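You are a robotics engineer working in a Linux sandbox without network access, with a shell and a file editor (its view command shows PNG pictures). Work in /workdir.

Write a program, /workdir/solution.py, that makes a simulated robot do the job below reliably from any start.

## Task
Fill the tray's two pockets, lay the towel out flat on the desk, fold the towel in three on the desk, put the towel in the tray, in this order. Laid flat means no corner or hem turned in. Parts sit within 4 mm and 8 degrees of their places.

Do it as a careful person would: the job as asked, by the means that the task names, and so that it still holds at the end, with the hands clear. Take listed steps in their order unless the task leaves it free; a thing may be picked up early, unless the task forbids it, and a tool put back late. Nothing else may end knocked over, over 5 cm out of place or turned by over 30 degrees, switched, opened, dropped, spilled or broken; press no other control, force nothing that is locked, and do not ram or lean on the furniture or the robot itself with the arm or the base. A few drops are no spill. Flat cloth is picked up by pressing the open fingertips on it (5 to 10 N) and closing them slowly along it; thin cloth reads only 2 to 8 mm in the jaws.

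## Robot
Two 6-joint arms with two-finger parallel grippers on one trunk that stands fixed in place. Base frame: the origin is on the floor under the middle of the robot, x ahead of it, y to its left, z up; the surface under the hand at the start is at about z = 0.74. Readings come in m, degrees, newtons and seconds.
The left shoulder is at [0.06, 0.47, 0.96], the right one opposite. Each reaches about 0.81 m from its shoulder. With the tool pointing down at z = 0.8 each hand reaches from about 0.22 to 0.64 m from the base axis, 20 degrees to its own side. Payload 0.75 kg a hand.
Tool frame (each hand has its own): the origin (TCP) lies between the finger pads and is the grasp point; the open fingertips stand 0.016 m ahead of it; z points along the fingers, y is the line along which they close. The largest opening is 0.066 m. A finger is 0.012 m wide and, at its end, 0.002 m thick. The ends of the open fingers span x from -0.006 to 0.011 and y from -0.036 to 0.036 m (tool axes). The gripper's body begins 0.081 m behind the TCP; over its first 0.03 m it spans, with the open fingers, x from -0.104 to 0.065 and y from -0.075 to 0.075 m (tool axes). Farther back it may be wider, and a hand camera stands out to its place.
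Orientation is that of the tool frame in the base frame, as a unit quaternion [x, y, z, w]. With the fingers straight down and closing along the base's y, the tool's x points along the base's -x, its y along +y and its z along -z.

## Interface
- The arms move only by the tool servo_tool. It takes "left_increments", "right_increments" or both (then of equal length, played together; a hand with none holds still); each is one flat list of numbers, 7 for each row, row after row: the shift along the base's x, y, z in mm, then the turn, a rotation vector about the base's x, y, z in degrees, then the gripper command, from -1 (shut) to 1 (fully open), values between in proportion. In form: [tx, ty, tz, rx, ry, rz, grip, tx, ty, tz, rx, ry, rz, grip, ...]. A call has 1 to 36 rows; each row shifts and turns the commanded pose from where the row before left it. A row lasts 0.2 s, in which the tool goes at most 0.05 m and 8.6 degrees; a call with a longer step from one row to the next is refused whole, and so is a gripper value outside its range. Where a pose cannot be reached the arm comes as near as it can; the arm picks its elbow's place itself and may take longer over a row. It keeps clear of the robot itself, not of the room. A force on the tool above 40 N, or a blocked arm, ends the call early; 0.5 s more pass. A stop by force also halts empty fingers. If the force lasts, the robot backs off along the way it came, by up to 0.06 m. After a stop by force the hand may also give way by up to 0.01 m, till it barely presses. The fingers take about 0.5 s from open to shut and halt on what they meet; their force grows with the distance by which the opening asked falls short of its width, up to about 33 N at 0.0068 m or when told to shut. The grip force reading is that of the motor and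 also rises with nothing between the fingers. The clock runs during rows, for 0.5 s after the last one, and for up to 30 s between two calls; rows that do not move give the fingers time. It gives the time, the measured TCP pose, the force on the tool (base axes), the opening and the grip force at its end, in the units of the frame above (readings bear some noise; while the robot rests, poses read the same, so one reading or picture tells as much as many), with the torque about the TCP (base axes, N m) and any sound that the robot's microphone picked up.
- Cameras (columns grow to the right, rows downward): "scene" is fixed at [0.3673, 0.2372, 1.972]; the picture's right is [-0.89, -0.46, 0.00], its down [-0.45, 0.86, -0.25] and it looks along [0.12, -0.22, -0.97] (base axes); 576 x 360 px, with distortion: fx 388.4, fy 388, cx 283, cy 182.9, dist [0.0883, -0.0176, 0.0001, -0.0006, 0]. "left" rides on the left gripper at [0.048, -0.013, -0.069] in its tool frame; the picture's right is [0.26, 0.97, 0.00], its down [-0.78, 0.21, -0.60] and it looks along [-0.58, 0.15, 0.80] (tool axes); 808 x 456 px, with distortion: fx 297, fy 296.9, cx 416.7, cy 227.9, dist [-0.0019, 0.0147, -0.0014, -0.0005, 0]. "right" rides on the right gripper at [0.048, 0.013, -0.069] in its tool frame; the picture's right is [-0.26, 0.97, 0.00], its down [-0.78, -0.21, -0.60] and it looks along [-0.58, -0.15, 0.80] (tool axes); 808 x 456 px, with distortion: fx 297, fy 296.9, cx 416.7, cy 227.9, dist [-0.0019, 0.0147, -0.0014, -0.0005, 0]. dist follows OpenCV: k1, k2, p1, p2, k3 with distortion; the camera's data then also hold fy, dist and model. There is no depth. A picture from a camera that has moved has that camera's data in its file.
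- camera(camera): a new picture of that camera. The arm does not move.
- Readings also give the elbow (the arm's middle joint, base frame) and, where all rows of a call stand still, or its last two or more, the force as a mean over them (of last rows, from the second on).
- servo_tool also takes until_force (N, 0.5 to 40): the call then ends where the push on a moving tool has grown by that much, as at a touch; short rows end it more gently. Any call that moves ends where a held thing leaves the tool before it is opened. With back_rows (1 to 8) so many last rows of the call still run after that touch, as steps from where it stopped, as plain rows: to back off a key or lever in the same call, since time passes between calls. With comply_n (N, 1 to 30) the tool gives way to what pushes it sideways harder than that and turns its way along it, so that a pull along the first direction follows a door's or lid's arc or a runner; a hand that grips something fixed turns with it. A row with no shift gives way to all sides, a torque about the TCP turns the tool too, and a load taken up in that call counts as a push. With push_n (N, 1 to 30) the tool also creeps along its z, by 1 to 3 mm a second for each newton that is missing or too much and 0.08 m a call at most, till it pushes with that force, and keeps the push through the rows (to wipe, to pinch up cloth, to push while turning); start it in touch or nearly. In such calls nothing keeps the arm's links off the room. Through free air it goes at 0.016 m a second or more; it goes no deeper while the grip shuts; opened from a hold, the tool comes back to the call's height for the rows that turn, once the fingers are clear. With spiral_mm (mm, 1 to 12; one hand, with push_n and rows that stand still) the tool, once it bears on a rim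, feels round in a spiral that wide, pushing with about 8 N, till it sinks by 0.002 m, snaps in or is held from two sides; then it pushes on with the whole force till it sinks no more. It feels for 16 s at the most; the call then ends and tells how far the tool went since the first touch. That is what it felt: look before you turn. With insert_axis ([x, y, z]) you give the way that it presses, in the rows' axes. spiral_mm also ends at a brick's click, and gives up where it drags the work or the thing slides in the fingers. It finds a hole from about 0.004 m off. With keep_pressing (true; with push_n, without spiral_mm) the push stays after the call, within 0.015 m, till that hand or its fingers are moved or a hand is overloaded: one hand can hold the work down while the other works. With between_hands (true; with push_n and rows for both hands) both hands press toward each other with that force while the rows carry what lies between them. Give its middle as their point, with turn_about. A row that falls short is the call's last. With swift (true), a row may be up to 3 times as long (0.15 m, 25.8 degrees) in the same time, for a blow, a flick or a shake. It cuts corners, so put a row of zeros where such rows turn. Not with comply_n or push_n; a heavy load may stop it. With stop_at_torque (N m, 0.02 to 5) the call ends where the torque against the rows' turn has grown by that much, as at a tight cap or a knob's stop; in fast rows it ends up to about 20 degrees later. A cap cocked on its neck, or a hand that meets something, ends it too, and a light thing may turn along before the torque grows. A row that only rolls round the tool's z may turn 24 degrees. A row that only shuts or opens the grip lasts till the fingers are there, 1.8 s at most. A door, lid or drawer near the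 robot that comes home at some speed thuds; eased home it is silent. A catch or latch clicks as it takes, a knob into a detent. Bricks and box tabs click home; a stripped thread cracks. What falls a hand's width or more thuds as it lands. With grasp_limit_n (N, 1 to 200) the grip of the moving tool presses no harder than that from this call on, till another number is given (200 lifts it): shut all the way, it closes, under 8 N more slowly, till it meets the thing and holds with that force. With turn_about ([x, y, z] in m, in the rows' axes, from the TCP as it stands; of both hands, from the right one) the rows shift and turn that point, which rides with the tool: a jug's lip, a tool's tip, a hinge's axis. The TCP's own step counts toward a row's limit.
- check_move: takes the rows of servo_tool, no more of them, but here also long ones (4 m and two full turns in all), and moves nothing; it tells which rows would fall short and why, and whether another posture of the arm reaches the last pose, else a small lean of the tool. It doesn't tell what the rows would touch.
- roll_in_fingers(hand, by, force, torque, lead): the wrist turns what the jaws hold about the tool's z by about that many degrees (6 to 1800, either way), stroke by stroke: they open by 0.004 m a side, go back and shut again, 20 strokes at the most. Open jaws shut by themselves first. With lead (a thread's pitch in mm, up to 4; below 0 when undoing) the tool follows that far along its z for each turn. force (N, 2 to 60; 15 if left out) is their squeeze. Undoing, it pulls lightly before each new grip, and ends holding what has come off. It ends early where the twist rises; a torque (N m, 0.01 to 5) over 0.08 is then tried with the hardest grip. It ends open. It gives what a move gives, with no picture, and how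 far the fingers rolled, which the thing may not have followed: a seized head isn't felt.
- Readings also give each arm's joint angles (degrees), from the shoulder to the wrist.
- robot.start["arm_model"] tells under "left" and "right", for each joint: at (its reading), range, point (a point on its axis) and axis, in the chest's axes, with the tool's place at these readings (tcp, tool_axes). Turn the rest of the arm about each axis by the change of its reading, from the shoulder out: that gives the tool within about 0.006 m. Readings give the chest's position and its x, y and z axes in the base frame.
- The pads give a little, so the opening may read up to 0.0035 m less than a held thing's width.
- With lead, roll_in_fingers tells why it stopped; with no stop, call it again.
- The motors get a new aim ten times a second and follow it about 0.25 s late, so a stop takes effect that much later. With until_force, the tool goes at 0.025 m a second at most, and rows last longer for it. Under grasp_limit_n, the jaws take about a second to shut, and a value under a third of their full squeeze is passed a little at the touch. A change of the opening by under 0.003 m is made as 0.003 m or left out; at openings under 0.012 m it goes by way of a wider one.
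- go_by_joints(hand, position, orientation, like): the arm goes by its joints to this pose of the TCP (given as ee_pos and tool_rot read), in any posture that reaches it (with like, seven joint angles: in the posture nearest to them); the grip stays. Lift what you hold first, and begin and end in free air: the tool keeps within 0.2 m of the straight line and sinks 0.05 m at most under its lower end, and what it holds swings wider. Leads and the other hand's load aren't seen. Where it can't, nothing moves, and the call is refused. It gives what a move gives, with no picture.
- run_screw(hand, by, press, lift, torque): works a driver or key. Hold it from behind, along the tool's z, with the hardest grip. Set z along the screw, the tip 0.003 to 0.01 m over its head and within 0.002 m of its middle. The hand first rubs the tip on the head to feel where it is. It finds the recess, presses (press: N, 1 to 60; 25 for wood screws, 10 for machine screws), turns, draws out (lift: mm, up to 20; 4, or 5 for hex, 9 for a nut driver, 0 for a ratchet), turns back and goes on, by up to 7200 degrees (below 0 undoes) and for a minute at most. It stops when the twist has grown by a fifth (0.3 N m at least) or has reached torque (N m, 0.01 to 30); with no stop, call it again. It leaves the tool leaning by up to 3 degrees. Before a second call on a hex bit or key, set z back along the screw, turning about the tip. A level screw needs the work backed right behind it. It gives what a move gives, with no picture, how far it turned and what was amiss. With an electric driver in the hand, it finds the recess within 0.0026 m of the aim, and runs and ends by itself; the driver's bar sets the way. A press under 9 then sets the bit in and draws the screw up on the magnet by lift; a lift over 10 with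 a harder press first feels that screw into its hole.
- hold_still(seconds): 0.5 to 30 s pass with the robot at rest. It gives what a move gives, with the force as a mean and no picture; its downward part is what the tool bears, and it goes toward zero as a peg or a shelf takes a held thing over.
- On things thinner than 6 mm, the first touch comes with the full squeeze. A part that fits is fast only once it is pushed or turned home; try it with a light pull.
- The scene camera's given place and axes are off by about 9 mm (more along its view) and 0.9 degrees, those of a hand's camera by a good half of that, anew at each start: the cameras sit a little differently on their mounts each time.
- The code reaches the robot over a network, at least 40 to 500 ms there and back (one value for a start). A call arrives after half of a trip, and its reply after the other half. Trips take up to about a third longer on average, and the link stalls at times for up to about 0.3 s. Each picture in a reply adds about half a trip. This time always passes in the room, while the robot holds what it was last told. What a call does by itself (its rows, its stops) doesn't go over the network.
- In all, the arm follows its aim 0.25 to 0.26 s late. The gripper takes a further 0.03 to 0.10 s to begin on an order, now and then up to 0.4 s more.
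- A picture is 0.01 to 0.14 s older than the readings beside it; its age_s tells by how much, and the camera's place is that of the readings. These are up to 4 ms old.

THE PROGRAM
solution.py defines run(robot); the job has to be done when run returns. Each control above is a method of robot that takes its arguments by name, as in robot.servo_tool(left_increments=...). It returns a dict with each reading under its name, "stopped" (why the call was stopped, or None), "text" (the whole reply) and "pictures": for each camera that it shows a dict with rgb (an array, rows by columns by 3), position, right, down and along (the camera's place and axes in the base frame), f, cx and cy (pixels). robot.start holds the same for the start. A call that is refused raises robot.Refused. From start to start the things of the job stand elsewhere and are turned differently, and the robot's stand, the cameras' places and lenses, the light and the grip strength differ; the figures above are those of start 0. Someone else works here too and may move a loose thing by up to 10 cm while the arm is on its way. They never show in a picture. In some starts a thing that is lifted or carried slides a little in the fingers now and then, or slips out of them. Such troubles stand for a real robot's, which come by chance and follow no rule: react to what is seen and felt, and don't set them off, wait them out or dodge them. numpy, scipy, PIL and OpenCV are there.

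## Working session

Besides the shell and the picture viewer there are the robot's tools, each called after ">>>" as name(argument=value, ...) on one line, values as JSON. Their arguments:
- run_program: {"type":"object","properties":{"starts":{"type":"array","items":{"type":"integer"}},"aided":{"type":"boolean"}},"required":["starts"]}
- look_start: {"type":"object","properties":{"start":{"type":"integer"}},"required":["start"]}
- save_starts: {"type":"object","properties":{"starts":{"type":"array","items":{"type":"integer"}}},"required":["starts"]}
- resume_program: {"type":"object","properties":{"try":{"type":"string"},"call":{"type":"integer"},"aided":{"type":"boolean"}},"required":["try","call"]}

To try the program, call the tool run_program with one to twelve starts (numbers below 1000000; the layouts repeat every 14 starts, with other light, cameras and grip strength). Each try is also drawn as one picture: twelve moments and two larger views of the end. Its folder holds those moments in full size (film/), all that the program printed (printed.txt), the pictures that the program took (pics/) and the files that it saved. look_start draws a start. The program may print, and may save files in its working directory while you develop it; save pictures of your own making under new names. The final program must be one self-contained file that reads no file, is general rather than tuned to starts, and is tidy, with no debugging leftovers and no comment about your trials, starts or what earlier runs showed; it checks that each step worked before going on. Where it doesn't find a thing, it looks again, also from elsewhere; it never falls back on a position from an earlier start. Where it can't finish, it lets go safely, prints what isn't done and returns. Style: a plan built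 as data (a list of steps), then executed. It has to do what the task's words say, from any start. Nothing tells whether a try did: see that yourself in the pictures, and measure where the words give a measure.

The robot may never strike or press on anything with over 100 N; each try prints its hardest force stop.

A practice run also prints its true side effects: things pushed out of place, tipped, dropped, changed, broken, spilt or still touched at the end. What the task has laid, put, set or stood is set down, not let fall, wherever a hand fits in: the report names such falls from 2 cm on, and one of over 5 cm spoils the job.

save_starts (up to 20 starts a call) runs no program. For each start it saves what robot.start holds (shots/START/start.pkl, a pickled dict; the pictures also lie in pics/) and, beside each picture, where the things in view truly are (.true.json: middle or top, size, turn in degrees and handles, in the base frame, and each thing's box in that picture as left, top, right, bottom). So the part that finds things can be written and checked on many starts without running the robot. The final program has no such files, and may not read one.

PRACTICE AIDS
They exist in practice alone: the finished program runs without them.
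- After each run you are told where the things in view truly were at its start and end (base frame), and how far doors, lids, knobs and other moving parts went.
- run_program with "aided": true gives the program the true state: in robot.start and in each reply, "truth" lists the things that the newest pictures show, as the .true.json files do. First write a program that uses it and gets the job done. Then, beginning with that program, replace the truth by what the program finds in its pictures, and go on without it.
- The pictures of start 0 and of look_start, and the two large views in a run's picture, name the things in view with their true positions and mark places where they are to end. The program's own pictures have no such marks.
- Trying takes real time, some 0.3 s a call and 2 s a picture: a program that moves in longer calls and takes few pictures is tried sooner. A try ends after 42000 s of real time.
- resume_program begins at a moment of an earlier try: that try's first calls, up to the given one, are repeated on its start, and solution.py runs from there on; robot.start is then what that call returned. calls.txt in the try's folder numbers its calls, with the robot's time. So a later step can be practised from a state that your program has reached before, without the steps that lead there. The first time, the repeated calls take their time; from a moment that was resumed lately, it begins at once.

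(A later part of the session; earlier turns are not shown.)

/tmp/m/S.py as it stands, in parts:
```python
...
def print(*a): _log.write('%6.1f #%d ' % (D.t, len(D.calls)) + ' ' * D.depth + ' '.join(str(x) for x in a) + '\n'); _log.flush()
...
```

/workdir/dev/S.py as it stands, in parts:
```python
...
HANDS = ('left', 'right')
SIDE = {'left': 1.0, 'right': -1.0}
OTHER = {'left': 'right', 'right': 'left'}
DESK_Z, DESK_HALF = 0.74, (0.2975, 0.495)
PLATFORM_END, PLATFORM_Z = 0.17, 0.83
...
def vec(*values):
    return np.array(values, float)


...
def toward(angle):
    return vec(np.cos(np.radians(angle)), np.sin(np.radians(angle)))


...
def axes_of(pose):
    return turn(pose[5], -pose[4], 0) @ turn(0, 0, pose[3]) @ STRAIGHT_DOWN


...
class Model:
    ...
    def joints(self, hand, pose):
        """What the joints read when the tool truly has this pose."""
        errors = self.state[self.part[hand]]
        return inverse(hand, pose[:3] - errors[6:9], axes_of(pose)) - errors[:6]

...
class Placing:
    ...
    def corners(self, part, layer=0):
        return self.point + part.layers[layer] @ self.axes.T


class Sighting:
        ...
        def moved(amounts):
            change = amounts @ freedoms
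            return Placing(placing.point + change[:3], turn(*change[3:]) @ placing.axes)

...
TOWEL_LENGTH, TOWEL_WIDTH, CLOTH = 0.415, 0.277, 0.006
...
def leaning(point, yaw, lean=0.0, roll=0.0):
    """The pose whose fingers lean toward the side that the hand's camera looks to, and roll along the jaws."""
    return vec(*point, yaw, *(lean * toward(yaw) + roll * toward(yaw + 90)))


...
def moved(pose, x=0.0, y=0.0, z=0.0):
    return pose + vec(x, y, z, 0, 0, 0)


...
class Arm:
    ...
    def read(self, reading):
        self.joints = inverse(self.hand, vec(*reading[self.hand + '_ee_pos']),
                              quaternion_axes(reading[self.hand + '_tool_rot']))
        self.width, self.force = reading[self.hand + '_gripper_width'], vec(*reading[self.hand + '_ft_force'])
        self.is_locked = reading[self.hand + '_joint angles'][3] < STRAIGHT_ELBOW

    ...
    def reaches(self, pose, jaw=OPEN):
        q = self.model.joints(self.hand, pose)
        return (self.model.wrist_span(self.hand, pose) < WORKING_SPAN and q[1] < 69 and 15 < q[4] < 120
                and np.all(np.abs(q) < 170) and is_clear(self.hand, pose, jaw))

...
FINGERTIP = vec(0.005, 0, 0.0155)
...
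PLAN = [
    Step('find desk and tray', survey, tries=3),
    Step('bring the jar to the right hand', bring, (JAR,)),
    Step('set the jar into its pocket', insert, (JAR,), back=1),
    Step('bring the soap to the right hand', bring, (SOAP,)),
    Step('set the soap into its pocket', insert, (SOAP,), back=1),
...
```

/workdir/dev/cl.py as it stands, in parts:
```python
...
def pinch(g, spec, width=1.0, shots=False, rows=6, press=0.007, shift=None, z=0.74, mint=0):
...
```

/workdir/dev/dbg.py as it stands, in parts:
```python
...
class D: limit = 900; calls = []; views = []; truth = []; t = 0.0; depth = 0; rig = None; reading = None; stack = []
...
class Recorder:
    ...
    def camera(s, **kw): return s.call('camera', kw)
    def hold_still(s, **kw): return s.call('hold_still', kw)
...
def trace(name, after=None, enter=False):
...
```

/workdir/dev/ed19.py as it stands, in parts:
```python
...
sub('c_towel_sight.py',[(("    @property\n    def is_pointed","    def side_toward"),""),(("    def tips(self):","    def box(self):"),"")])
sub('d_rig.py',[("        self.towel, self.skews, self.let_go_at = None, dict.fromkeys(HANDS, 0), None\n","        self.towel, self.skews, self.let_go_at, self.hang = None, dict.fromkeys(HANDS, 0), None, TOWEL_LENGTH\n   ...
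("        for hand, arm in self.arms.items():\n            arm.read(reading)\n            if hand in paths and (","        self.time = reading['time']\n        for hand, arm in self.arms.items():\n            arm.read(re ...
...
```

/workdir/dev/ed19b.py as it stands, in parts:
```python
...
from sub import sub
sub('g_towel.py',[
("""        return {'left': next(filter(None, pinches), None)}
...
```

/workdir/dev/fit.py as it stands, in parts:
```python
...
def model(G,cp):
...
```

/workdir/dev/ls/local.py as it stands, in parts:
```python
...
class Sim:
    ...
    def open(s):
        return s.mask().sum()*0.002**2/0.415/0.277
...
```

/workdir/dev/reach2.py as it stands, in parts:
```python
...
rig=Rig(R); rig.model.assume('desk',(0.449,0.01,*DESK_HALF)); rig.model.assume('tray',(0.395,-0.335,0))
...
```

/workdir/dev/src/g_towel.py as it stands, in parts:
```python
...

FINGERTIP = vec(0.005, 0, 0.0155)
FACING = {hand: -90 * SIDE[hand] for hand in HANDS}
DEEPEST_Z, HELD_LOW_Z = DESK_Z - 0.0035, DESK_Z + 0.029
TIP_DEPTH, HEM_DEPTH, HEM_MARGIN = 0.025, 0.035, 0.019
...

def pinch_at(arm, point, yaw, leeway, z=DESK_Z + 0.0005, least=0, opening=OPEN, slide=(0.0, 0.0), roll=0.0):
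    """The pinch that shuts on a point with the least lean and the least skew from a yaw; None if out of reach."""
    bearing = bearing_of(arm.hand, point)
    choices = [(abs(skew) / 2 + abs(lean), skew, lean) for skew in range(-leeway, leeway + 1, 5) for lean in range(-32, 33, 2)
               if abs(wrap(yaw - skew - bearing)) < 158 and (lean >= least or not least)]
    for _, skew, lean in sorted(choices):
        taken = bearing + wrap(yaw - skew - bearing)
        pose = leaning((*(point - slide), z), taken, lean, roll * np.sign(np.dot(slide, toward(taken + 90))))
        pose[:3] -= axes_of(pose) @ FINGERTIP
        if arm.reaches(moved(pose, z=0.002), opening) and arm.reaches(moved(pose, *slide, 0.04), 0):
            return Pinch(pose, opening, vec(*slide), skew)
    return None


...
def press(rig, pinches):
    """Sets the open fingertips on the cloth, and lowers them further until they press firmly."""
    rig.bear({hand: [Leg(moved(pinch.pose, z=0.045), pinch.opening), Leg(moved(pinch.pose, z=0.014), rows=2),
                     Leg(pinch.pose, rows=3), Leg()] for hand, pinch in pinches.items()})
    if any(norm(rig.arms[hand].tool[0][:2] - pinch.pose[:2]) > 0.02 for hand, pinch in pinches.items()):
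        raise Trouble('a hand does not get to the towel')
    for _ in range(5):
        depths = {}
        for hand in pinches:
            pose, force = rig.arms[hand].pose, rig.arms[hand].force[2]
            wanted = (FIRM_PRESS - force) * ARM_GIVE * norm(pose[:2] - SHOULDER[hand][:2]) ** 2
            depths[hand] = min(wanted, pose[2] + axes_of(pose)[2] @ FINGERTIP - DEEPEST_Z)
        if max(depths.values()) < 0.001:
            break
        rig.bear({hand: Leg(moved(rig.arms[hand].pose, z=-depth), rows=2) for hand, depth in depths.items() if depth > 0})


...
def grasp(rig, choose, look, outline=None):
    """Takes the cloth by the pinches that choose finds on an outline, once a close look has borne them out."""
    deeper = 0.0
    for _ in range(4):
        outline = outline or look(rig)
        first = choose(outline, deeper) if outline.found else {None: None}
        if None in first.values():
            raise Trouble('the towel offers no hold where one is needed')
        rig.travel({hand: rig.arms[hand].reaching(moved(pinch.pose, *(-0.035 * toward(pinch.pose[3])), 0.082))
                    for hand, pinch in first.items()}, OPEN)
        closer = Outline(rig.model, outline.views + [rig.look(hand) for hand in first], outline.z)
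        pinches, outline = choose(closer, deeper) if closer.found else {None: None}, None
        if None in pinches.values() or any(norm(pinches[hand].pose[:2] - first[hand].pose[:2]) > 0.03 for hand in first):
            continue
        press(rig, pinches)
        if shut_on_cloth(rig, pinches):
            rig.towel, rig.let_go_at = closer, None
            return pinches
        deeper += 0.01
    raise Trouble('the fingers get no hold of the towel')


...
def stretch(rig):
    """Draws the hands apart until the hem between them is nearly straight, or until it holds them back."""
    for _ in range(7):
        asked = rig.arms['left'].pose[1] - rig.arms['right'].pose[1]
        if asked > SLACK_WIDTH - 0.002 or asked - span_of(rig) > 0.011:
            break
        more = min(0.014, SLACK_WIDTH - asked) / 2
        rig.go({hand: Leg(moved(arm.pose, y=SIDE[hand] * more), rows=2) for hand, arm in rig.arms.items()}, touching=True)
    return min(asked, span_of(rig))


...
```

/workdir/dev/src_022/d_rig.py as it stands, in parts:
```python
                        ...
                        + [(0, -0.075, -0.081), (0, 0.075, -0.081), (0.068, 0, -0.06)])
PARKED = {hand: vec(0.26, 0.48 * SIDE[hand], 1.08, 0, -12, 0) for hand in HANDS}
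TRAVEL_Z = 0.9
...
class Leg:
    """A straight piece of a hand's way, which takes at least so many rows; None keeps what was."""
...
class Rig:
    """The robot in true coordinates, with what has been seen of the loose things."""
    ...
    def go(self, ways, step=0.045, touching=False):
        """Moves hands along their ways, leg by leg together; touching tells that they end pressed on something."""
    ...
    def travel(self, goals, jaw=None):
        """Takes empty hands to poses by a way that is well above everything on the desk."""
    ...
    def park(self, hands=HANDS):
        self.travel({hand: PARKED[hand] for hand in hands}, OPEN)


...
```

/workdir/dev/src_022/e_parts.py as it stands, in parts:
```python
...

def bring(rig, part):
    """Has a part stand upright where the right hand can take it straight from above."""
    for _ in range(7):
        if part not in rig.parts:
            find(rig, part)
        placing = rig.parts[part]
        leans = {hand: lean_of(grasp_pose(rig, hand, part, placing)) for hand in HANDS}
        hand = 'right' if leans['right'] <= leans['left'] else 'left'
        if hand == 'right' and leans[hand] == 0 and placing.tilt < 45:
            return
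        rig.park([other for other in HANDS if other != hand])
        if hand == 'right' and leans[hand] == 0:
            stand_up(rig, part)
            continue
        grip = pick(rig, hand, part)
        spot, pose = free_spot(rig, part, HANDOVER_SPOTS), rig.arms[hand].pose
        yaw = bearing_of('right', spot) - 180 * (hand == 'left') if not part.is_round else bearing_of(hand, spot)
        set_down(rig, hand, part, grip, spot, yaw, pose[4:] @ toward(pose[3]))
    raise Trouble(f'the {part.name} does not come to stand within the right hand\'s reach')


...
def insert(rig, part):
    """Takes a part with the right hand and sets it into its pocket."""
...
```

View /workdir/dev/v1.png

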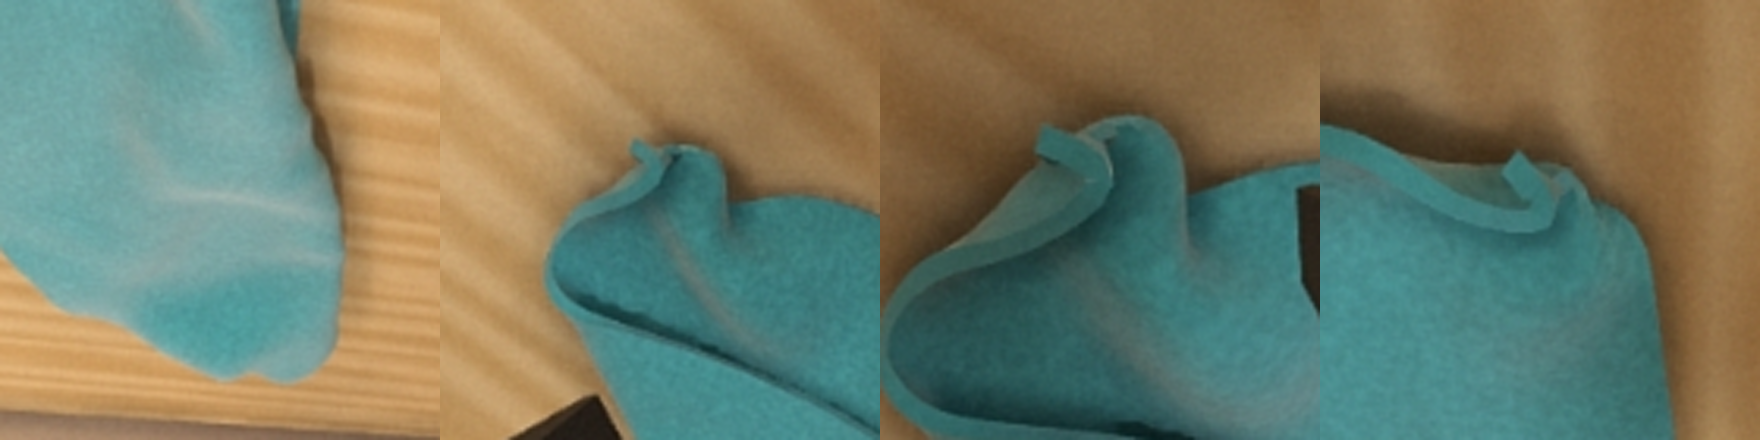

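View /workdir/dev/v.png

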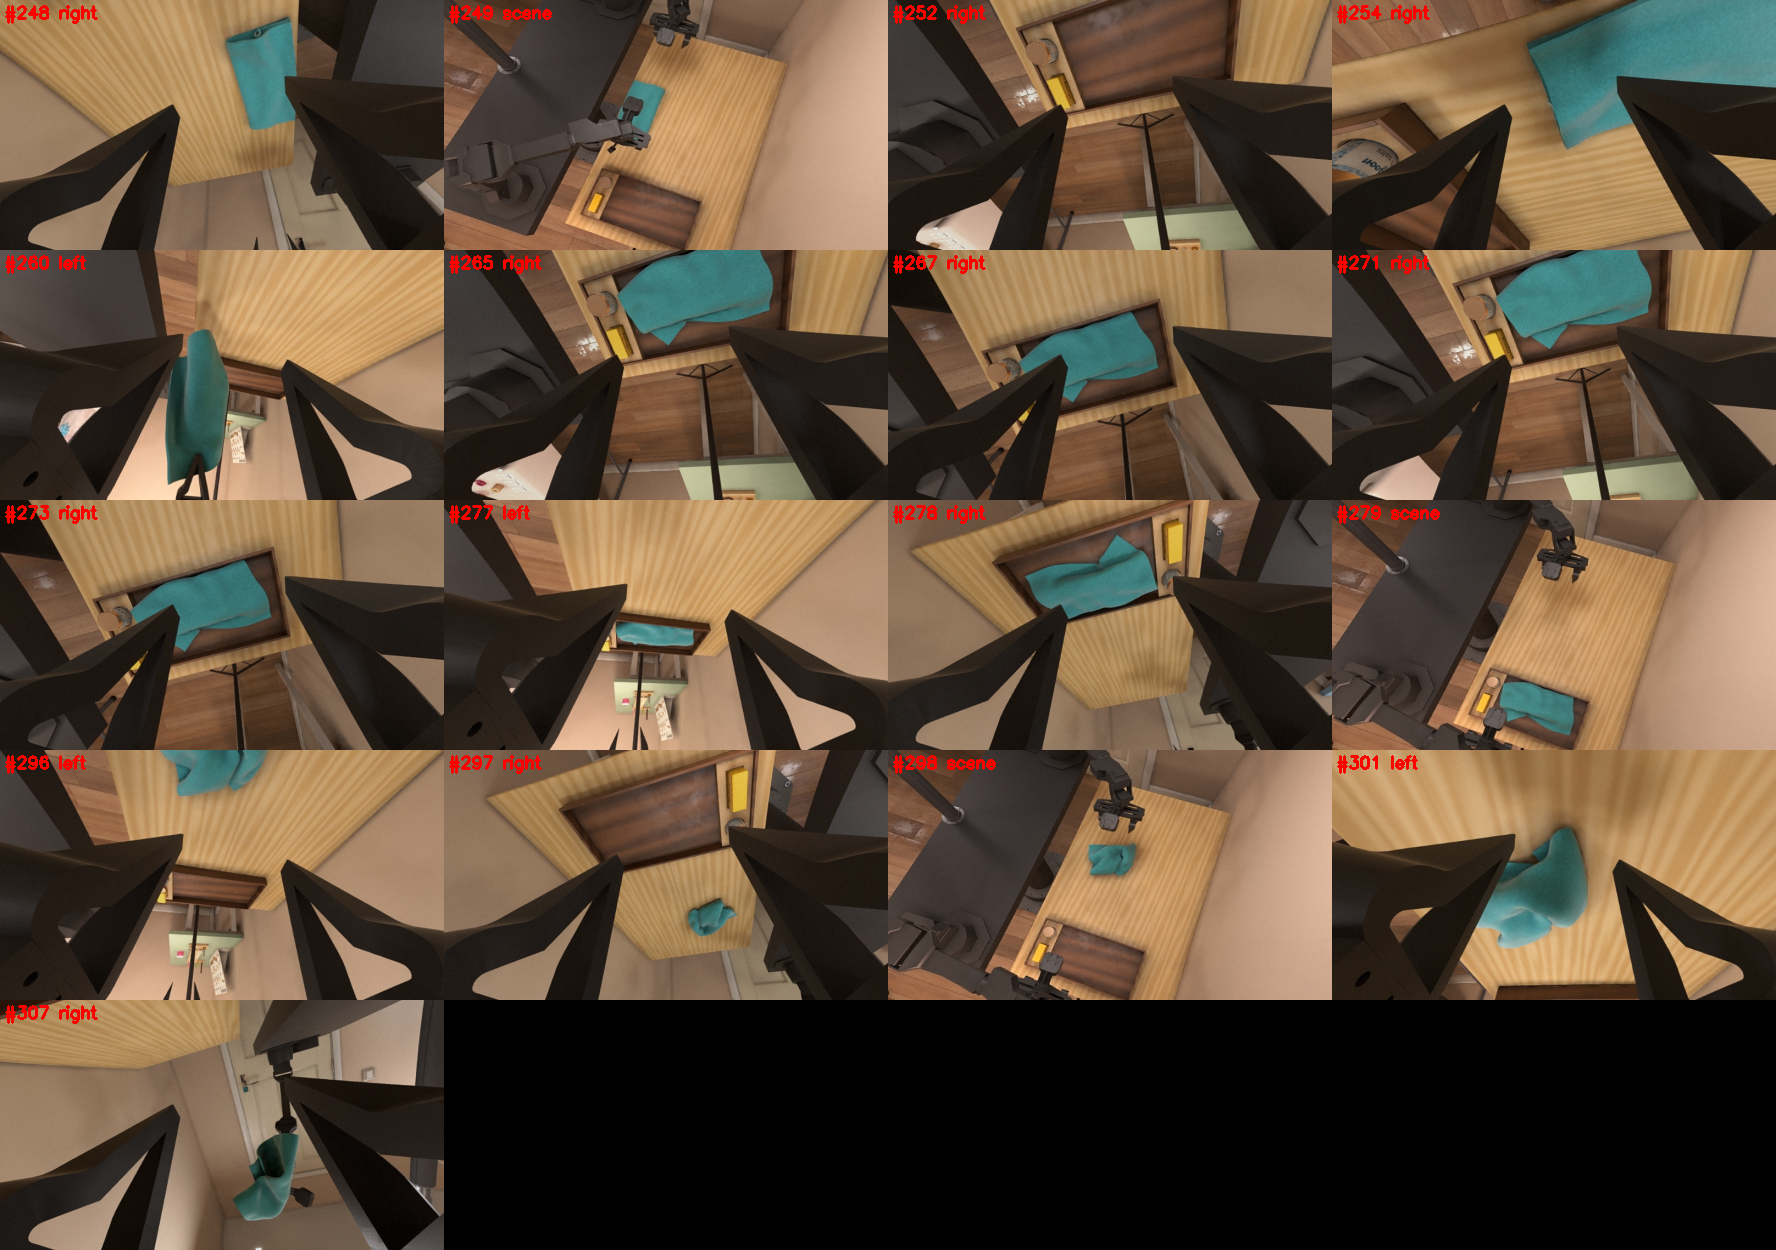

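```bash
cd /workdir && grep -n "start" dev/src/b_model.py | head; sed -n '/^class Model/,/def fit_fingers/p' dev/src/b_model.py | head -120; cat dev/mk.py; sed -n 1,40p dev/src/c_parts_sight.py
```

```text
20:def edge(frame, start, end, light, count):
22:    start, end = vec(*start), vec(*end)
23:    points = start + np.linspace(0.04, 0.96, count)[:, None] * (end - start)
24:    return np.c_[np.full(count, frame), points, points + 1e-4 * unit(end - start), points + 1e-4 * vec(*light)]
102:    def __init__(self, start):
112:            camera, axes = Camera.of(start['pictures'][hand]), quaternion_axes(start[hand + '_tool_rot'])
113:            self.mount[hand] = (axes.T @ (camera.place - start[hand + '_ee_pos']), axes.T @ camera.axes)
class Model:
    """Estimates the errors of arms and cameras and the places of desk and tray from edges in pictures.

    An arm has six joint offsets, a shift, and a turn and a shift of its camera's mount. The
    last six numbers of the state are the small errors of one picture alone.
    """
    ARM = [0.6, 0.3, 0.3, 2.5, 2.5, 2.5] + [0.008] * 3 + [0.6] * 3 + [0.005] * 3
    SPREADS = {'left': ARM, 'right': ARM, 'scene': [0.7] * 3 + [0.007] * 3, 'desk': [0.015, 0.015, 0.002, 0.002],
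               'tray': [0.01, 0.01, 2.0], 'picture': [0.12] * 3 + [0.0004] * 3}

    def __init__(self, start):
        ends = np.cumsum([len(s) for s in self.SPREADS.values()])
        self.part = {name: np.arange(end - len(s), end) for (name, s), end in zip(self.SPREADS.items(), ends)}
        self.scale = np.concatenate(list(self.SPREADS.values()))
        self.state = np.zeros(len(self.scale))
        self.cov = np.diag(self.scale ** 2)
        self.gain = {}
        self.random = np.random.default_rng(0)
        self.mount = {}
        for hand in HANDS:
            camera, axes = Camera.of(start['pictures'][hand]), quaternion_axes(start[hand + '_tool_rot'])
            self.mount[hand] = (axes.T @ (camera.place - start[hand + '_ee_pos']), axes.T @ camera.axes)

    @property
    def desk(self):
        """The near right and the far left corner of the desk's top."""
        middle, half = self.state[self.part['desk']].reshape(2, 2)
        return np.array([middle - half, middle + half])

    @property
    def tray(self):
        """The x, y and yaw of the tray's middle."""
        return self.state[self.part['tray']]

    def from_tray(self, xy):
        return self.tray[:2] + np.asarray(xy) @ turn(0, 0, self.tray[2])[:2, :2].T

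    def to_tray(self, xy):
        return (np.asarray(xy)[..., :2] - self.tray[:2]) @ turn(0, 0, self.tray[2])[:2, :2]

    def on_desk(self, xy, margin=0.0):
        xy = np.asarray(xy)[..., :2]
        return np.all((xy > self.desk[0] + margin) & (xy < self.desk[1] - margin), axis=-1)

    def over_tray(self, xy, margin=0.0):
        return np.all(np.abs(self.to_tray(xy)) < TRAY_HALF + margin, axis=-1)

    def assume(self, name, values):
        """Takes a fresh rough estimate of one part and forgets what was known of it."""
        index = self.part[name]
        self.state[index] = values
        self.cov[index, :] = self.cov[:, index] = 0
        self.cov[index, index] = self.scale[index] ** 2

    def tool(self, hand, joints, state=None):
        """Where the tool truly is when the joints read so."""
        errors = (self.state if state is None else state)[self.part[hand]]
        point, axes = forward(hand, joints + errors[:6])
        return point + errors[6:9], axes

    def joints(self, hand, pose):
        """What the joints read when the tool truly has this pose."""
        errors = self.state[self.part[hand]]
        return inverse(hand, pose[:3] - errors[6:9], axes_of(pose)) - errors[:6]

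    def wrist_span(self, hand, pose):
        """How far the arm has to stretch from shoulder to wrist for a pose."""
        shoulder = SHOULDER[hand] + self.state[self.part[hand]][6:9]
        return norm(pose[:3] - WRIST_TO_TCP * axes_of(pose)[:, 2] - shoulder)

    def view(self, name, picture, joints=None, width=0.0):
        rgb = picture['rgb'].astype(np.float32)
        view = View(name, rgb, Camera.of(picture), joints, width)
        self.locate(view, self.state)
        if name not in self.gain:
            colours, seen = from_above(view, Grid((0.3, -0.45), (0.7, 0.45), 0.01), DESK_Z)
            colours = colours[seen]
            warm = colours[colours[:, 0] > np.median(colours[:, 0])]
            self.gain[name] = (DESK_COLOUR / np.median(warm, axis=0)).astype(np.float32)
        rgb *= self.gain[name]
        return view

    def poses(self, view, state):
        if view.name not in HANDS:
            errors = state[self.part['scene']]
            return view.raw.at(view.raw.place + errors[3:], view.raw.axes @ turn(*errors[:3])), None
        errors, own = state[self.part[view.name]], state[self.part['picture']]
        point, axes = self.tool(view.name, view.joints, state)
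        point, axes = point + own[3:], axes @ turn(*own[:3])
        place, mount = self.mount[view.name]
        return view.raw.at(point + axes @ (place + errors[12:]), axes @ mount @ turn(*errors[9:12])), (point, axes)

    def locate(self, view, state):
        view.camera, view.tool = self.poses(view, state)
        view.hidden = np.zeros(view.rgb.shape[:2], np.uint8)
        if view.tool is not None:
            for outline in finger_outlines(view.width):
                root, outer, inner, heel = view.camera.project(view.tool[0] + outline @ view.tool[1].T)
                shape = [outer + 2000 * unit(root - outer), outer, inner, inner + 2000 * unit(heel - inner)]
                cv2.fillPoly(view.hidden, [np.round(shape).astype(np.int32)], 1)
            view.hidden = cv2.dilate(view.hidden, np.ones((7, 7), np.uint8))

    def pixels(self, view, edges, state, columns=slice(1, 4)):
        camera, tool = self.poses(view, state)
        points = edges[:, columns].copy()
        desk, tray = state[self.part['desk']], state[self.part['tray']]
        on = edges[:, 0] == ON_DESK
        points[on, :2] = desk[:2] + (2 * points[on, :2] - 1) * desk[2:]
        on = edges[:, 0] == ON_TRAY
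        points[on] = points[on] @ turn(0, 0, tray[2]).T + vec(*tray[:2], 0)
        if tool is not None:
            on = edges[:, 0] == ON_TOOL
            points[on] = points[on] @ tool[1].T + tool[0]
        return camera.project(points)

    def room_edges(self, eye):
        """The edges of the tray and those of the desk that neither tray nor platform hides."""
        edges = [tray_edges(vec(*self.to_tray(eye), eye[2]))]
        low, span = self.desk[0], self.desk[1] - self.desk[0]
        for axis in (0, 1):
import glob,sys
def source():
    return ''.join(open(f).read() for f in sorted(glob.glob('/workdir/dev/src/[a-z]_*.py')))
def build():
    open('/workdir/dev/S.py','w').write(source())
if __name__=='__main__':
    build()
    if len(sys.argv)>1:
        extra=''.join(open('/workdir/dev/'+f).read() for f in sys.argv[1:] if f!='final')
        open('/workdir/solution.py','w').write(source()+extra)
        compile(source()+extra,'solution.py','exec')


# ---------------------------------------------------------------- seeing the parts

def ramp(values, zero, one):
    return np.clip((values - zero) / (one - zero), -1, 1)


def channels(view, blur=0.8):
    return np.moveaxis(cv2.GaussianBlur(view.rgb, (0, 0), blur), -1, 0)


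def towel_evidence(view):
    """From -1 to 1 for each pixel: how surely it shows the teal towel. The robot's dark grey tells nothing."""
    red, green, blue = channels(view, 0.5)
    teal = (green + blue - 1.7 * red) / (red + green + blue + 40)
    return np.clip((teal - 0.04) / 0.12, 0, 1) * (red < 170) + np.clip((teal + 0.04) / 0.12, -1, 0) * (red > 50)


def soap_evidence(view, _model):
    red, green, blue = channels(view)
    return [ramp((green - blue) / (red + green + blue + 30), 0.235, 0.285)]


def jar_evidence(view, model):
    """The evidence for the jar's body and that for its lid, whose copper is told from the desk's wood alone."""
    red, green, blue = channels(view, 1.0)
    total = red + green + blue + 20
    grey = np.minimum(ramp(blue / total, 0.218, 0.235), ramp(red, 45, 60))
    copper = np.minimum(ramp((2 * green - red - 1.36 * blue) / total, -0.047, -0.059), ramp(red, 45, 60))
    rows, columns = np.mgrid[:red.shape[0]:4, :red.shape[1]:4]
    floor, rim, platform = (view.camera.ground(np.c_[columns.ravel(), rows.ravel()] + 1.5, z)
                            for z in (DESK_Z, RIM_Z, PLATFORM_Z))
    tray = model.over_tray(floor, 0.004) | model.over_tray(rim, 0.004)
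    desk = model.on_desk(floor) & (platform[:, 0] > PLATFORM_END + 0.005) & ~tray
    tray, desk = (cv2.resize(mask.reshape(rows.shape).astype(np.float32), red.shape[::-1]) > 0.5 for mask in (tray, desk))
    either = np.maximum(grey, copper)
    body = np.select([desk, tray], [np.maximum(grey, 0.8 * copper), grey], np.minimum(either, 0))
    lid = np.select([desk, tray], [either, np.maximum(grey, 0) * ramp(red, 215, 235)], np.minimum(either, 0))
    towel, soap = cv2.dilate(towel_evidence(view), np.ones((5, 5))) > 0.5, soap_evidence(view, model)[0] > 0
```

```bash
cd /workdir && cat dev/reach2.py | head -30; grep -n "def wrap" -A4 dev/src/a_geometry.py; grep -n "class Placing" -A22 dev/src/c_parts_sight.py; grep -n "^JAR\|^SOAP\|PLATFORM_END" dev/src/[abc]*.py | head
```

```text
import sys,pickle; sys.path.insert(0,'/workdir/dev'); import mk; mk.build(); from S import *
import S
class R:
    start=pickle.load(open('/workdir/shots/7/start.pkl','rb'))
rig=Rig(R); rig.model.assume('desk',(0.449,0.01,*DESK_HALF)); rig.model.assume('tray',(0.395,-0.335,0))
class T: rim=np.zeros((0,2))
rig.towel=T
def table(part,stance,ys,xs,yaws):
    h=np.abs(stance[2])@part.half
    for y in ys:
        print(' y=%.2f '%y+' | '.join('x%.3f '%x+''.join('#' if any(grasp_pose(rig,hand,part,Placing(vec(x,y,DESK_Z+h),turn(0,0,a)@stance)) is not None for hand in ('left','right')[:1+(y<0.15)]) else '.' for a in yaws) for x in xs))
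if __name__=='__main__':
    print('jar lying, axis 0..165'); table(JAR,turn(0,90,0),(0.42,0.32,0.1),(0.195,0.205,0.22,0.235,0.25),range(0,180,20))
    print('jar upright'); table(JAR,np.eye(3),(0.42,0.32,0.1),(0.195,0.205,0.22,0.235,0.25),[0])
    print('soap upright'); table(SOAP,np.eye(3),(0.42,0.32),(0.195,0.205,0.22,0.235,0.25),range(0,180,20))
    print('soap flat'); table(SOAP,turn(90,0,0),(0.42,0.32),(0.205,0.22,0.235,0.25),range(0,180,20))
53:def wrap(angle, period=360.0):
54-    return (angle + period / 2) % period - period / 2
55-
56-
57-def turn(x, y, z):
80:class Placing:
81-    """Where a part is, and what share of its outline's area the picture bears out."""
82-    point: np.ndarray
83-    axes: np.ndarray
84-    support: float = 0.0
85-
86-    @property
87-    def tilt(self):
88-        return np.degrees(np.arccos(min(abs(self.axes[2, 2]), 1)))
89-
90-    def corners(self, part, layer=0):
91-        return self.point + part.layers[layer] @ self.axes.T
92-
93-
94-class Sighting:
95-    """Fits a part's outline to what one picture shows of it."""
96-
97-    def __init__(self, part, view, model):
98-        self.part, self.view, self.model = part, view, model
99-        self.layers = [(layer * (1 - view.hidden)).astype(np.float32) for layer in part.evidence(view, model)]
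100-        self.row_sums = [np.cumsum(gain, 1, dtype=float) - gain / 2 for gain in np.diff(self.layers, axis=0, prepend=0)]
101-
102-    def outline(self, placing, layer=0):
dev/src/a_geometry.py:19:PLATFORM_END, PLATFORM_Z = 0.17, 0.83
dev/src/b_model.py:214:                if sign * (eye[axis] - bound) < 0 and (axis == 1 or bound > PLATFORM_END + 0.02):
dev/src/c_parts_sight.py:35:    desk = model.on_desk(floor) & (platform[:, 0] > PLATFORM_END + 0.005) & ~tray
dev/src/c_parts_sight.py:72:JAR_LID = rings((0.021, 0.0215), (0.021, 0.0325), (0.02, 0.0335))
dev/src/c_parts_sight.py:73:JAR = Part('jar', vec(0.021, 0.021, 0.0335), [np.r_[rings((0.018, -0.0335), (0.0205, -0.031)), JAR_LID], JAR_LID],
dev/src/c_parts_sight.py:75:SOAP = Part('soap', vec(0.035, 0.014, 0.025), [rounded_box(vec(0.035, 0.014, 0.025), 0.003)],
```

```bash
cd /workdir && cat > dev/reach3.py <<'EOF'
exec(open('/workdir/dev/reach2.py').read().split("if __name__")[0])
for roll in (18,22,26):
  print('roll',roll)
  for y in (0.48,0.44,0.4,0.36,0.32,0.25,0.15,0.05,0.0,-0.1,-0.2):
    hand='left' if y>0 else 'right'; arm=rig.arms[hand]; out=[]
    for yaw in (-90,90):
        best=None
        for x in np.arange(0.19,0.24,0.002):
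            for lean in sorted(range(-30,31,5),key=abs):
                pose=leaning((x,y,DESK_Z+0.014),yaw,lean)+vec(0,0,0,0,-roll,0); pose[:3]-=axes_of(pose)@FINGERTIP
                if all(arm.reaches(moved(pose,dx,0,dz),0) for dx,dz in((0,0),(0,0.07),(0.055,0))): best=(round(x,3),lean,rig.model.joints(hand,pose).round().tolist()); break
            if best: break
        out.append(best)
    print(' ',y,out[0],out[1] and out[1][:2])
EOF
python3 dev/reach3.py | sed 's/np.float64//g' | cut -c1-150
```

```text
roll 18
  0.48 ((0.202), 15, [-16.0, 13.0, 149.0, 14.0, 40.0, -119.0]) ((0.202), -10)
  0.44 ((0.198), -5, [15.0, 11.0, 150.0, -0.0, 37.0, -75.0]) ((0.198), 10)
  0.4 ((0.198), 0, [20.0, 12.0, 149.0, 10.0, 37.0, -79.0]) ((0.198), 0)
  0.36 ((0.198), 0, [29.0, 13.0, 146.0, 14.0, 38.0, -73.0]) ((0.198), 0)
  0.32 ((0.198), 0, [37.0, 15.0, 141.0, 17.0, 39.0, -68.0]) ((0.198), 0)
  0.25 ((0.198), 0, [48.0, 20.0, 131.0, 20.0, 43.0, -58.0]) ((0.198), 0)
  0.15 ((0.198), 0, [58.0, 29.0, 113.0, 20.0, 50.0, -47.0]) ((0.198), 0)
  0.05 ((0.198), 0, [64.0, 40.0, 89.0, 19.0, 60.0, -37.0]) ((0.198), 0)
  0.0 ((0.198), 0, [66.0, 46.0, 77.0, 18.0, 65.0, 147.0]) ((0.198), 0)
  -0.1 ((0.198), 0, [61.0, 33.0, 104.0, 20.0, 54.0, 138.0]) ((0.198), 0)
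  -0.2 ((0.198), 0, [52.0, 23.0, 124.0, 20.0, 45.0, 127.0]) ((0.198), 0)
roll 22
  0.48 ((0.194), 15, [-16.0, 15.0, 148.0, 12.0, 43.0, -116.0]) ((0.194), -10)
  0.44 ((0.192), -5, [14.0, 13.0, 149.0, 1.0, 40.0, -77.0]) ((0.194), 5)
  0.4 ((0.192), 0, [19.0, 14.0, 148.0, 11.0, 40.0, -80.0]) ((0.192), 0)
  0.36 ((0.192), 0, [28.0, 15.0, 144.0, 16.0, 41.0, -75.0]) ((0.192), 0)
  0.32 ((0.192), 0, [36.0, 17.0, 140.0, 19.0, 43.0, -70.0]) ((0.192), 0)
  0.25 ((0.192), 0, [47.0, 22.0, 130.0, 22.0, 46.0, -61.0]) ((0.192), 0)
  0.15 ((0.192), 0, [57.0, 30.0, 111.0, 23.0, 53.0, -50.0]) ((0.192), 0)
  0.05 ((0.192), 0, [63.0, 42.0, 88.0, 22.0, 63.0, -39.0]) ((0.192), 0)
  0.0 ((0.192), 0, [65.0, 47.0, 76.0, 22.0, 68.0, 145.0]) ((0.192), 0)
  -0.1 ((0.192), 0, [60.0, 34.0, 103.0, 23.0, 56.0, 135.0]) ((0.192), 0)
  -0.2 ((0.192), 0, [51.0, 25.0, 123.0, 23.0, 49.0, 124.0]) ((0.192), 0)
roll 26
  0.48 ((0.192), 0, [-1.0, 15.0, 147.0, -1.0, 43.0, -91.0]) ((0.192), 0)
  0.44 ((0.192), 0, [9.0, 16.0, 147.0, 6.0, 44.0, -86.0]) ((0.192), 0)
  0.4 ((0.192), 0, [18.0, 16.0, 145.0, 11.0, 44.0, -82.0]) ((0.192), 0)
  0.36 ((0.192), 0, [27.0, 18.0, 142.0, 16.0, 45.0, -77.0]) ((0.192), 0)
  0.32 ((0.192), 0, [34.0, 19.0, 137.0, 20.0, 47.0, -72.0]) ((0.192), 0)
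  0.25 ((0.192), 0, [45.0, 24.0, 128.0, 24.0, 50.0, -64.0]) ((0.192), 0)
  0.15 ((0.192), 0, [55.0, 32.0, 110.0, 25.0, 57.0, -52.0]) ((0.192), 0)
  0.05 ((0.192), 0, [62.0, 43.0, 86.0, 25.0, 66.0, -41.0]) ((0.192), 0)
  0.0 ((0.192), 0, [64.0, 49.0, 74.0, 25.0, 71.0, 143.0]) ((0.192), 0)
  -0.1 ((0.192), 0, [58.0, 36.0, 101.0, 25.0, 60.0, 132.0]) ((0.192), 0)
  -0.2 ((0.192), 0, [49.0, 27.0, 121.0, 25.0, 53.0, 121.0]) ((0.192), 0)
```

```bash
cd /workdir && python3 - <<'EOF'
import sys; sys.path.insert(0,'dev'); from sub import sub
sub('g_towel.py',[
("""FINGERTIP = vec(0.005, 0, 0.0155)
FACING = {hand: -90 * SIDE[hand] for hand in HANDS}
""",""),
("z=DESK_Z + 0.0005, least=0","z=DESK_Z + CLOTH - 0.001, least=0"),
("if arm.reaches(moved(pose, z=0.002), opening) and arm.reaches(moved(pose, *slide, 0.04), 0):","if arm.reaches(moved(pose, z=-0.0025), opening) and arm.reaches(moved(pose, *slide, 0.035), 0):"),
('''"""Sets the open fingertips on the cloth, and lowers them further until they press firmly."""
    rig.bear({hand: [Leg(moved(pinch.pose, z=0.045), pinch.opening), Leg(moved(pinch.pose, z=0.014), rows=2),''',
'''"""Sets the open fingertips lightly on the cloth, and lowers them step by step until they press firmly."""
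    rig.bear({hand: [Leg(moved(pinch.pose, z=0.04), pinch.opening), Leg(moved(pinch.pose, z=0.01), rows=2),'''),
("""    for _ in range(5):
        depths = {}""","""    for _ in range(7):
        depths = {}"""),
("if max(depths.values()) < 0.001:","if max(depths.values()) < 0.0008:"),
("*(-0.035 * toward(pinch.pose[3])), 0.082))","*(-0.035 * toward(pinch.pose[3])), 0.078))"),
])
sub('d_rig.py',[("""PARKED = {hand""","""FINGERTIP = vec(0.005, 0, 0.0155)
FACING = {hand: -90 * SIDE[hand] for hand in HANDS}
PARKED = {hand""")])
sub('e_parts.py',[
('''def bring(rig, part):''','''def rake(rig, part):
    """Wipes a part away from the robot's platform with the shut fingers, which rise to its top as it rolls."""
    placing = rig.parts.pop(part)
    hand = 'left' if placing.point[1] > 0 else 'right'
    arm = rig.arms[hand]
    top = vec(PLATFORM_END + 0.022, placing.point[1], placing.corners(part)[:, 2].max(), FACING[hand], -26, 0)
    top[:3] -= axes_of(top) @ FINGERTIP
    rig.park([OTHER[hand]])
    rig.travel({hand: moved(top, z=0.04)}, 0.0)
    rig.go({hand: Leg(moved(top, z=0.005), rows=4)})
    unloaded = arm.force[2]
    for depth in np.arange(-0.003, 0.014, 0.0015):
        rig.bear({hand: Leg(moved(top, z=-depth), rows=2)})
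        if arm.force[2] > unloaded + 5:
            break
    rig.bear({hand: moved(top, x=0.04, z=-min(depth, 0.001))}, 0.005)
    rig.go({hand: moved(arm.pose, z=0.06)})


def bring(rig, part):'''),
("""        if hand == 'right' and leans[hand] == 0 and placing.tilt < 45:
            return
""","""        if hand == 'right' and leans[hand] == 0 and placing.tilt < 45:
            return
        if leans[hand] == np.inf and placing.point[0] < PLATFORM_END + 0.08:
            rake(rig, part)
            continue
"""),
("""    for _ in range(7):
        if part not in rig.parts:""","""    for _ in range(9):
        if part not in rig.parts:"""),
])
EOF
cat > dev/resumed.py <<'EOF'

class Resumed:
    def __init__(s, robot):
        s.robot = robot; s.Refused = robot.Refused
        s.start = dict(robot.hold_still(seconds=0.5)); s.start['pictures'] = {h: robot.camera(camera=h)['pictures'][h] for h in HANDS}
    def __getattr__(s, n): return getattr(s.robot, n)
EOF
cat > dev/x6.py <<'EOF'

trace('rake', enter=True)
_bear = Rig.bear
def bear(rig, ways, *a):
    _bear(rig, ways, *a)
    if 'rake' in D.stack: print('bear', {h: (rig.arms[h].pose[:3], (1000 * (rig.arms[h].measured - rig.arms[h].pose)[:3]).round(1), rig.arms[h].force) for h in ways})
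Rig.bear = bear
del PLAN[3:]
_run2 = run
def run(robot): _run2(Resumed(robot))
EOF
python3 dev/mk.py dbg.py resumed.py x6.py; sed -n 24,50p runs/023_start560007/calls.txt | tr '\n' ';'; cat runs/023_start560007/printed.txt | cut -c1-150
```

```text
24 33.8 s camera;25 36.5 s servo_tool;26 36.6 s camera;27 39.8 s servo_tool;28 39.9 s camera;29 43.0 s servo_tool;30 45.0 s servo_tool;31 46.2 s servo_tool;32 49.0 s servo_tool;33 50.4 s servo_tool;34 51.4 s servo_tool;35 55.0 s servo_tool;36 55.1 s camera;37 55.3 s camera;38 55.5 s camera;39 61.0 s servo_tool;40 62.0 s servo_tool;41 63.0 s servo_tool;42 68.7 s servo_tool;43 68.7 s camera;44 68.9 s camera;45 69.0 s camera;46 77.4 s servo_tool;47 77.5 s camera;48 77.7 s camera;49 77.8 s camera;50 82.4 s servo_tool;Could not bring the jar to the right hand: stopped in row 8 (left hand): the held thing left the tool; the commanded pose is now the measured one.
Could not bring the jar to the right hand: the jar is out of the right hand's reach.
Could not bring the jar to the right hand: the jar is out of the right hand's reach.
Could not bring the jar to the right hand: the jar is out of the right hand's reach.
Could not bring the jar to the right hand: the jar is out of the right hand's reach.
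Could not bring the jar to the right hand: the jar is out of the right hand's reach.
Not done: bring the jar to the right hand; set the jar into its pocket; bring the soap to the right hand; set the soap into its pocket; take a corner 
```

>>> resume_program(try="023_start560007", call=35, aided=true)

```text
start 560007: the program ran to its end; ended at 262 s after 121 calls; force stops 5, the hardest at 50 N; side effects: none; picture: runs/024_start560007/film.png
truly, at the start (base frame, m): bath salts jar middle [0.226, 0.287, 0.773], turned -133.0 degrees; wrapped soap middle [0.308, 0.324, 0.765], turned -34.0 degrees; towel middle [0.487, 0.305, 0.76], its own corners [[0.51, 0.372, 0.743], [0.387, 0.316, 0.743], [0.574, 0.177, 0.743], [0.484, 0.396, 0.76]], 29% lying open; desk top [0.449, 0.01, 0.74], turned -90.0 degrees; tray top [0.428, -0.335, 0.745], turned -90.0 degrees; gift tray middle [0.395, -0.335, 0.757], turned -90.0 degrees
truly, at the end (base frame, m): bath salts jar middle [0.242, 0.321, 0.761], turned 157.0 degrees; wrapped soap middle [0.321, 0.329, 0.765], turned -32.0 degrees; towel middle [0.487, 0.305, 0.76], its own corners [[0.51, 0.372, 0.743], [0.387, 0.316, 0.743], [0.574, 0.177, 0.743], [0.484, 0.396, 0.76]], 29% lying open; desk top [0.449, 0.01, 0.74], turned -90.0 degrees; tray top [0.428, -0.335, 0.745], turned -90.0 degrees; gift tray middle [0.395, -0.335, 0.757], turned -90.0 degrees
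```

```bash
cd /workdir && cut -c1-210 runs/024_start560007/log.txt | head -90
```

```text
   0.0 #0 > survey 
  79.4 #17 < survey = None tray [ 0.392 -0.334  0.062] desk [[ 0.148 -0.484]
 [ 0.743  0.508]] TRUE ([0.395, -0.335, 0.757], -90.0) 
  79.4 #17 > bring  jar
  79.4 #17  > find  jar
  83.9 #21   < sight  jar left = None TRUE [204. 321. 761.] tilt 90 yaw -24.0 [1.6s]
  83.9 #21   < sight  jar right = None TRUE [204. 321. 761.] tilt 90 yaw -24.0 [1.4s]
  91.1 #25   < sight  jar left = None TRUE [204. 321. 761.] tilt 90 yaw -24.0 [1.1s]
  91.1 #25   < sight  jar right = P([198.  332.7 761. ] tilt 90.0 yaw -114.8 sup 0.88) TRUE [204. 321. 761.] tilt 90 yaw -24.0 [0.6s]
  91.1 #25  > rake  jar
 102.1 #29   bear {'left': (array([0.199, 0.328, 0.799]), array([-1. ,  0.8, -0.7]), array([-3.9,  2.6,  2.5]))}
 103.2 #30   bear {'left': (array([0.199, 0.328, 0.797]), array([-0.2,  0.1, -0.6]), array([-1.4,  1.1,  3.1]))}
 104.2 #31   bear {'left': (array([0.199, 0.328, 0.796]), array([ 0.2, -0.4,  0.7]), array([0.3, 0.2, 1.7]))}
 105.2 #32   bear {'left': (array([0.199, 0.328, 0.794]), array([ 0.8, -1.1,  1.1]), array([ 0.8, -0.4,  1.2]))}
 106.2 #33   bear {'left': (array([0.199, 0.328, 0.793]), array([-0.4, -0.8,  2.1]), array([ 0.5, -0.9,  5.8]))}
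 107.2 #34   bear {'left': (array([0.199, 0.328, 0.791]), array([-1.3, -0.1,  2.7]), array([ 0. , -0.1, 13.6]))}
 109.6 #35   bear {'left': (array([0.239, 0.328, 0.795]), array([-3.4, -2.7,  0.4]), array([-4.5, -0.7,  6.1]))}
 110.6 #36  > find  jar
 114.4 #40   < sight  jar left = None TRUE [212. 331. 761.] tilt 90 yaw 157.0 [0.8s]
 114.4 #40   < sight  jar right = P([208.8 343.4 761. ] tilt 90.0 yaw -111.6 sup 0.89) TRUE [212. 331. 761.] tilt 90 yaw 157.0 [0.4s]
 114.4 #40  > rake  jar
 124.7 #44   bear {'left': (array([0.199, 0.338, 0.799]), array([ 0.7, -0.5,  0.1]), array([-0.7,  0. ,  3.1]))}
 125.7 #45   bear {'left': (array([0.199, 0.338, 0.797]), array([ 0.5, -0.5,  0.1]), array([-0.4,  0.4,  3. ]))}
 126.7 #46   bear {'left': (array([0.199, 0.338, 0.796]), array([-0.9, -0.2, -0.6]), array([-2.2,  0.2,  3.4]))}
 127.7 #47   bear {'left': (array([0.199, 0.338, 0.794]), array([-0.1, -0.3, -1.2]), array([ 0.7, -0.4,  3.8]))}
 128.7 #48   bear {'left': (array([0.199, 0.338, 0.793]), array([ 0.1, -0.3, -0.2]), array([ 0.8, -0.5,  2.6]))}
 129.9 #49   bear {'left': (array([0.199, 0.338, 0.791]), array([-0.4, -0.1, -1.2]), array([ 0. , -0.4,  2.8]))}
 130.9 #50   bear {'left': (array([0.199, 0.338, 0.79 ]), array([-1. ,  0.5, -0.7]), array([0. , 0. , 2.2]))}
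 132.1 #51   bear {'left': (array([0.199, 0.338, 0.788]), array([-0.9,  0.5, -1. ]), array([-0.7,  0.1,  2.3]))}
 133.1 #52   bear {'left': (array([0.199, 0.338, 0.787]), array([-1.8,  1.1, -1.2]), array([-1.9,  1.4,  2.6]))}
 134.1 #53   bear {'left': (array([0.199, 0.338, 0.785]), array([-1.8,  1.1,  0.2]), array([-2.1,  0.7,  2.5]))}
 135.1 #54   bear {'left': (array([0.199, 0.338, 0.784]), array([-2. ,  1.5, -0.9]), array([-1.9,  0.8,  4.6]))}
 136.1 #55   bear {'left': (array([0.199, 0.338, 0.782]), array([-2.1,  1.6,  0.6]), array([-1.9,  1.7,  7.6]))}
 138.5 #56   bear {'left': (array([0.239, 0.338, 0.795]), array([-1.4,  0.2, -1.7]), array([-4.7,  1.4,  1.1]))}
 139.5 #57  > find  jar
 142.9 #61   < sight  jar left = None TRUE [242. 321. 761.] tilt 90 yaw 157.0 [0.8s]
 142.9 #61   < sight  jar right = None TRUE [242. 321. 761.] tilt 90 yaw 157.0 [2.2s]
 152.0 #65   < sight  jar left = P([238.2 326.8 761. ] tilt 90.0 yaw -111.1 sup 0.93) TRUE [242. 321. 761.] tilt 90 yaw 157.0 [0.5s]
 155.5 #66  > pick  left jar
 161.5 #68   < sight  jar left = P([240.1 323.4 761. ] tilt 90.0 yaw 62.7 sup 0.78) TRUE [242. 321. 761.] tilt 90 yaw 157.0 [1.0s]
 166.2 #70   STOPPED stopped in row 2 (left hand): the force on the tool passed its limit at 48 N (the readings are from after the stop); the commanded pose is now the measured one
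 166.2 #70 Could not bring the jar to the right hand: stopped in row 2 (left hand): the force on the tool passed its limit at 48 N (the readings are from after the stop); the commanded pose is now the measured 
 166.2 #70 > free_hands 
 169.4 #72 > bring  jar
 169.4 #72  > pick  left jar
 171.0 #74   < sight  jar left = P([241.1 327.9 761. ] tilt 90.0 yaw -114.2 sup 0.79) TRUE [242. 321. 761.] tilt 90 yaw 157.0 [1.5s]
 176.2 #76   STOPPED stopped in row 2 (left hand): the force on the tool passed its limit at 40 N (the readings are from after the stop); the commanded pose is now the measured one
 176.2 #76 Could not bring the jar to the right hand: stopped in row 2 (left hand): the force on the tool passed its limit at 40 N (the readings are from after the stop); the commanded pose is now the measured 
 176.2 #76 > free_hands 
 179.4 #78 > bring  jar
 179.4 #78  > pick  left jar
 180.9 #80   < sight  jar left = P([236.4 315.6 761. ] tilt 90.0 yaw 66.4 sup 0.76) TRUE [242. 321. 761.] tilt 90 yaw 157.0 [1.4s]
 185.2 #82   < sight  jar left = P([241.7 326.7 761. ] tilt 90.0 yaw 65.2 sup 0.82) TRUE [242. 321. 761.] tilt 90 yaw 157.0 [1.0s]
 190.1 #84   < sight  jar left = P([236.5 316.5 761. ] tilt 90.0 yaw 65.8 sup 0.76) TRUE [242. 321. 761.] tilt 90 yaw 157.0 [2.1s]
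 195.4 #86   < sight  jar left = P([240.7 325.2 761. ] tilt 90.0 yaw 65.1 sup 0.81) TRUE [242. 321. 761.] tilt 90 yaw 157.0 [1.5s]
 200.7 #88   < sight  jar left = P([237.  317.2 761. ] tilt 90.0 yaw 67.1 sup 0.76) TRUE [242. 321. 761.] tilt 90 yaw 157.0 [1.3s]
 200.7 #88 Could not bring the jar to the right hand: the jar does not stay in one place.
 200.7 #88 > free_hands 
 206.2 #90 > bring  jar
 206.2 #90  > pick  left jar
 207.7 #92   < sight  jar left = P([241.3 325.7 761. ] tilt 90.0 yaw -114.1 sup 0.82) TRUE [242. 321. 761.] tilt 90 yaw 157.0 [1.5s]
 214.0 #94   < sight  jar left = P([236.8 315.9 761. ] tilt 90.0 yaw 66.2 sup 0.75) TRUE [242. 321. 761.] tilt 90 yaw 157.0 [0.9s]
 217.2 #96   < sight  jar left = P([239.8 324.1 761. ] tilt 90.0 yaw -114.9 sup 0.82) TRUE [242. 321. 761.] tilt 90 yaw 157.0 [1.5s]
 223.6 #98   < sight  jar left = P([237.9 319.  761. ] tilt 90.0 yaw 65.2 sup 0.76) TRUE [242. 321. 761.] tilt 90 yaw 157.0 [1.0s]
 228.7 #100   STOPPED stopped in row 2 (left hand): the force on the tool passed its limit at 49 N (the readings are from after the stop); the commanded pose is now the measured one
 228.7 #100 Could not bring the jar to the right hand: stopped in row 2 (left hand): the force on the tool passed its limit at 49 N (the readings are from after the stop); the commanded pose is now the measured
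 228.7 #100 > free_hands 
 231.9 #102 > bring  jar
 231.9 #102  > pick  left jar
 233.4 #104   < sight  jar left = P([241.  327.5 761. ] tilt 90.0 yaw -113.4 sup 0.84) TRUE [242. 321. 761.] tilt 90 yaw 157.0 [2.3s]
 238.5 #106   < sight  jar left = P([236.9 316.2 761. ] tilt 90.0 yaw 65.7 sup 0.73) TRUE [242. 321. 761.] tilt 90 yaw 157.0 [1.0s]
 242.1 #108   < sight  jar left = P([238.3 319.9 761. ] tilt 90.0 yaw 66.2 sup 0.79) TRUE [242. 321. 761.] tilt 90 yaw 157.0 [1.6s]
 248.8 #110   STOPPED stopped in row 2 (left hand): the force on the tool passed its limit at 50 N (the readings are from after the stop); the commanded pose is now the measured one
 248.8 #110 Could not bring the jar to the right hand: stopped in row 2 (left hand): the force on the tool passed its limit at 50 N (the readings are from after the stop); the commanded pose is now the measured
 248.8 #110 > free_hands 
 252.1 #112 > bring  jar
 252.1 #112  > pick  left jar
 253.5 #114   < sight  jar left = P([240.8 326.7 761. ] tilt 90.0 yaw -113.5 sup 0.82) TRUE [242. 321. 761.] tilt 90 yaw 157.0 [1.0s]
 258.4 #116   STOPPED stopped in row 2 (left hand): the force on the tool passed its limit at 45 N (the readings are from after the stop); the commanded pose is now the measured one
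 258.4 #116 Could not bring the jar to the right hand: stopped in row 2 (left hand): the force on the tool passed its limit at 45 N (the readings are from after the stop); the commanded pose is now the measured
 258.4 #116 > free_hands 
 261.6 #118 Not done: bring the jar to the right hand; set the jar into its pocket
```

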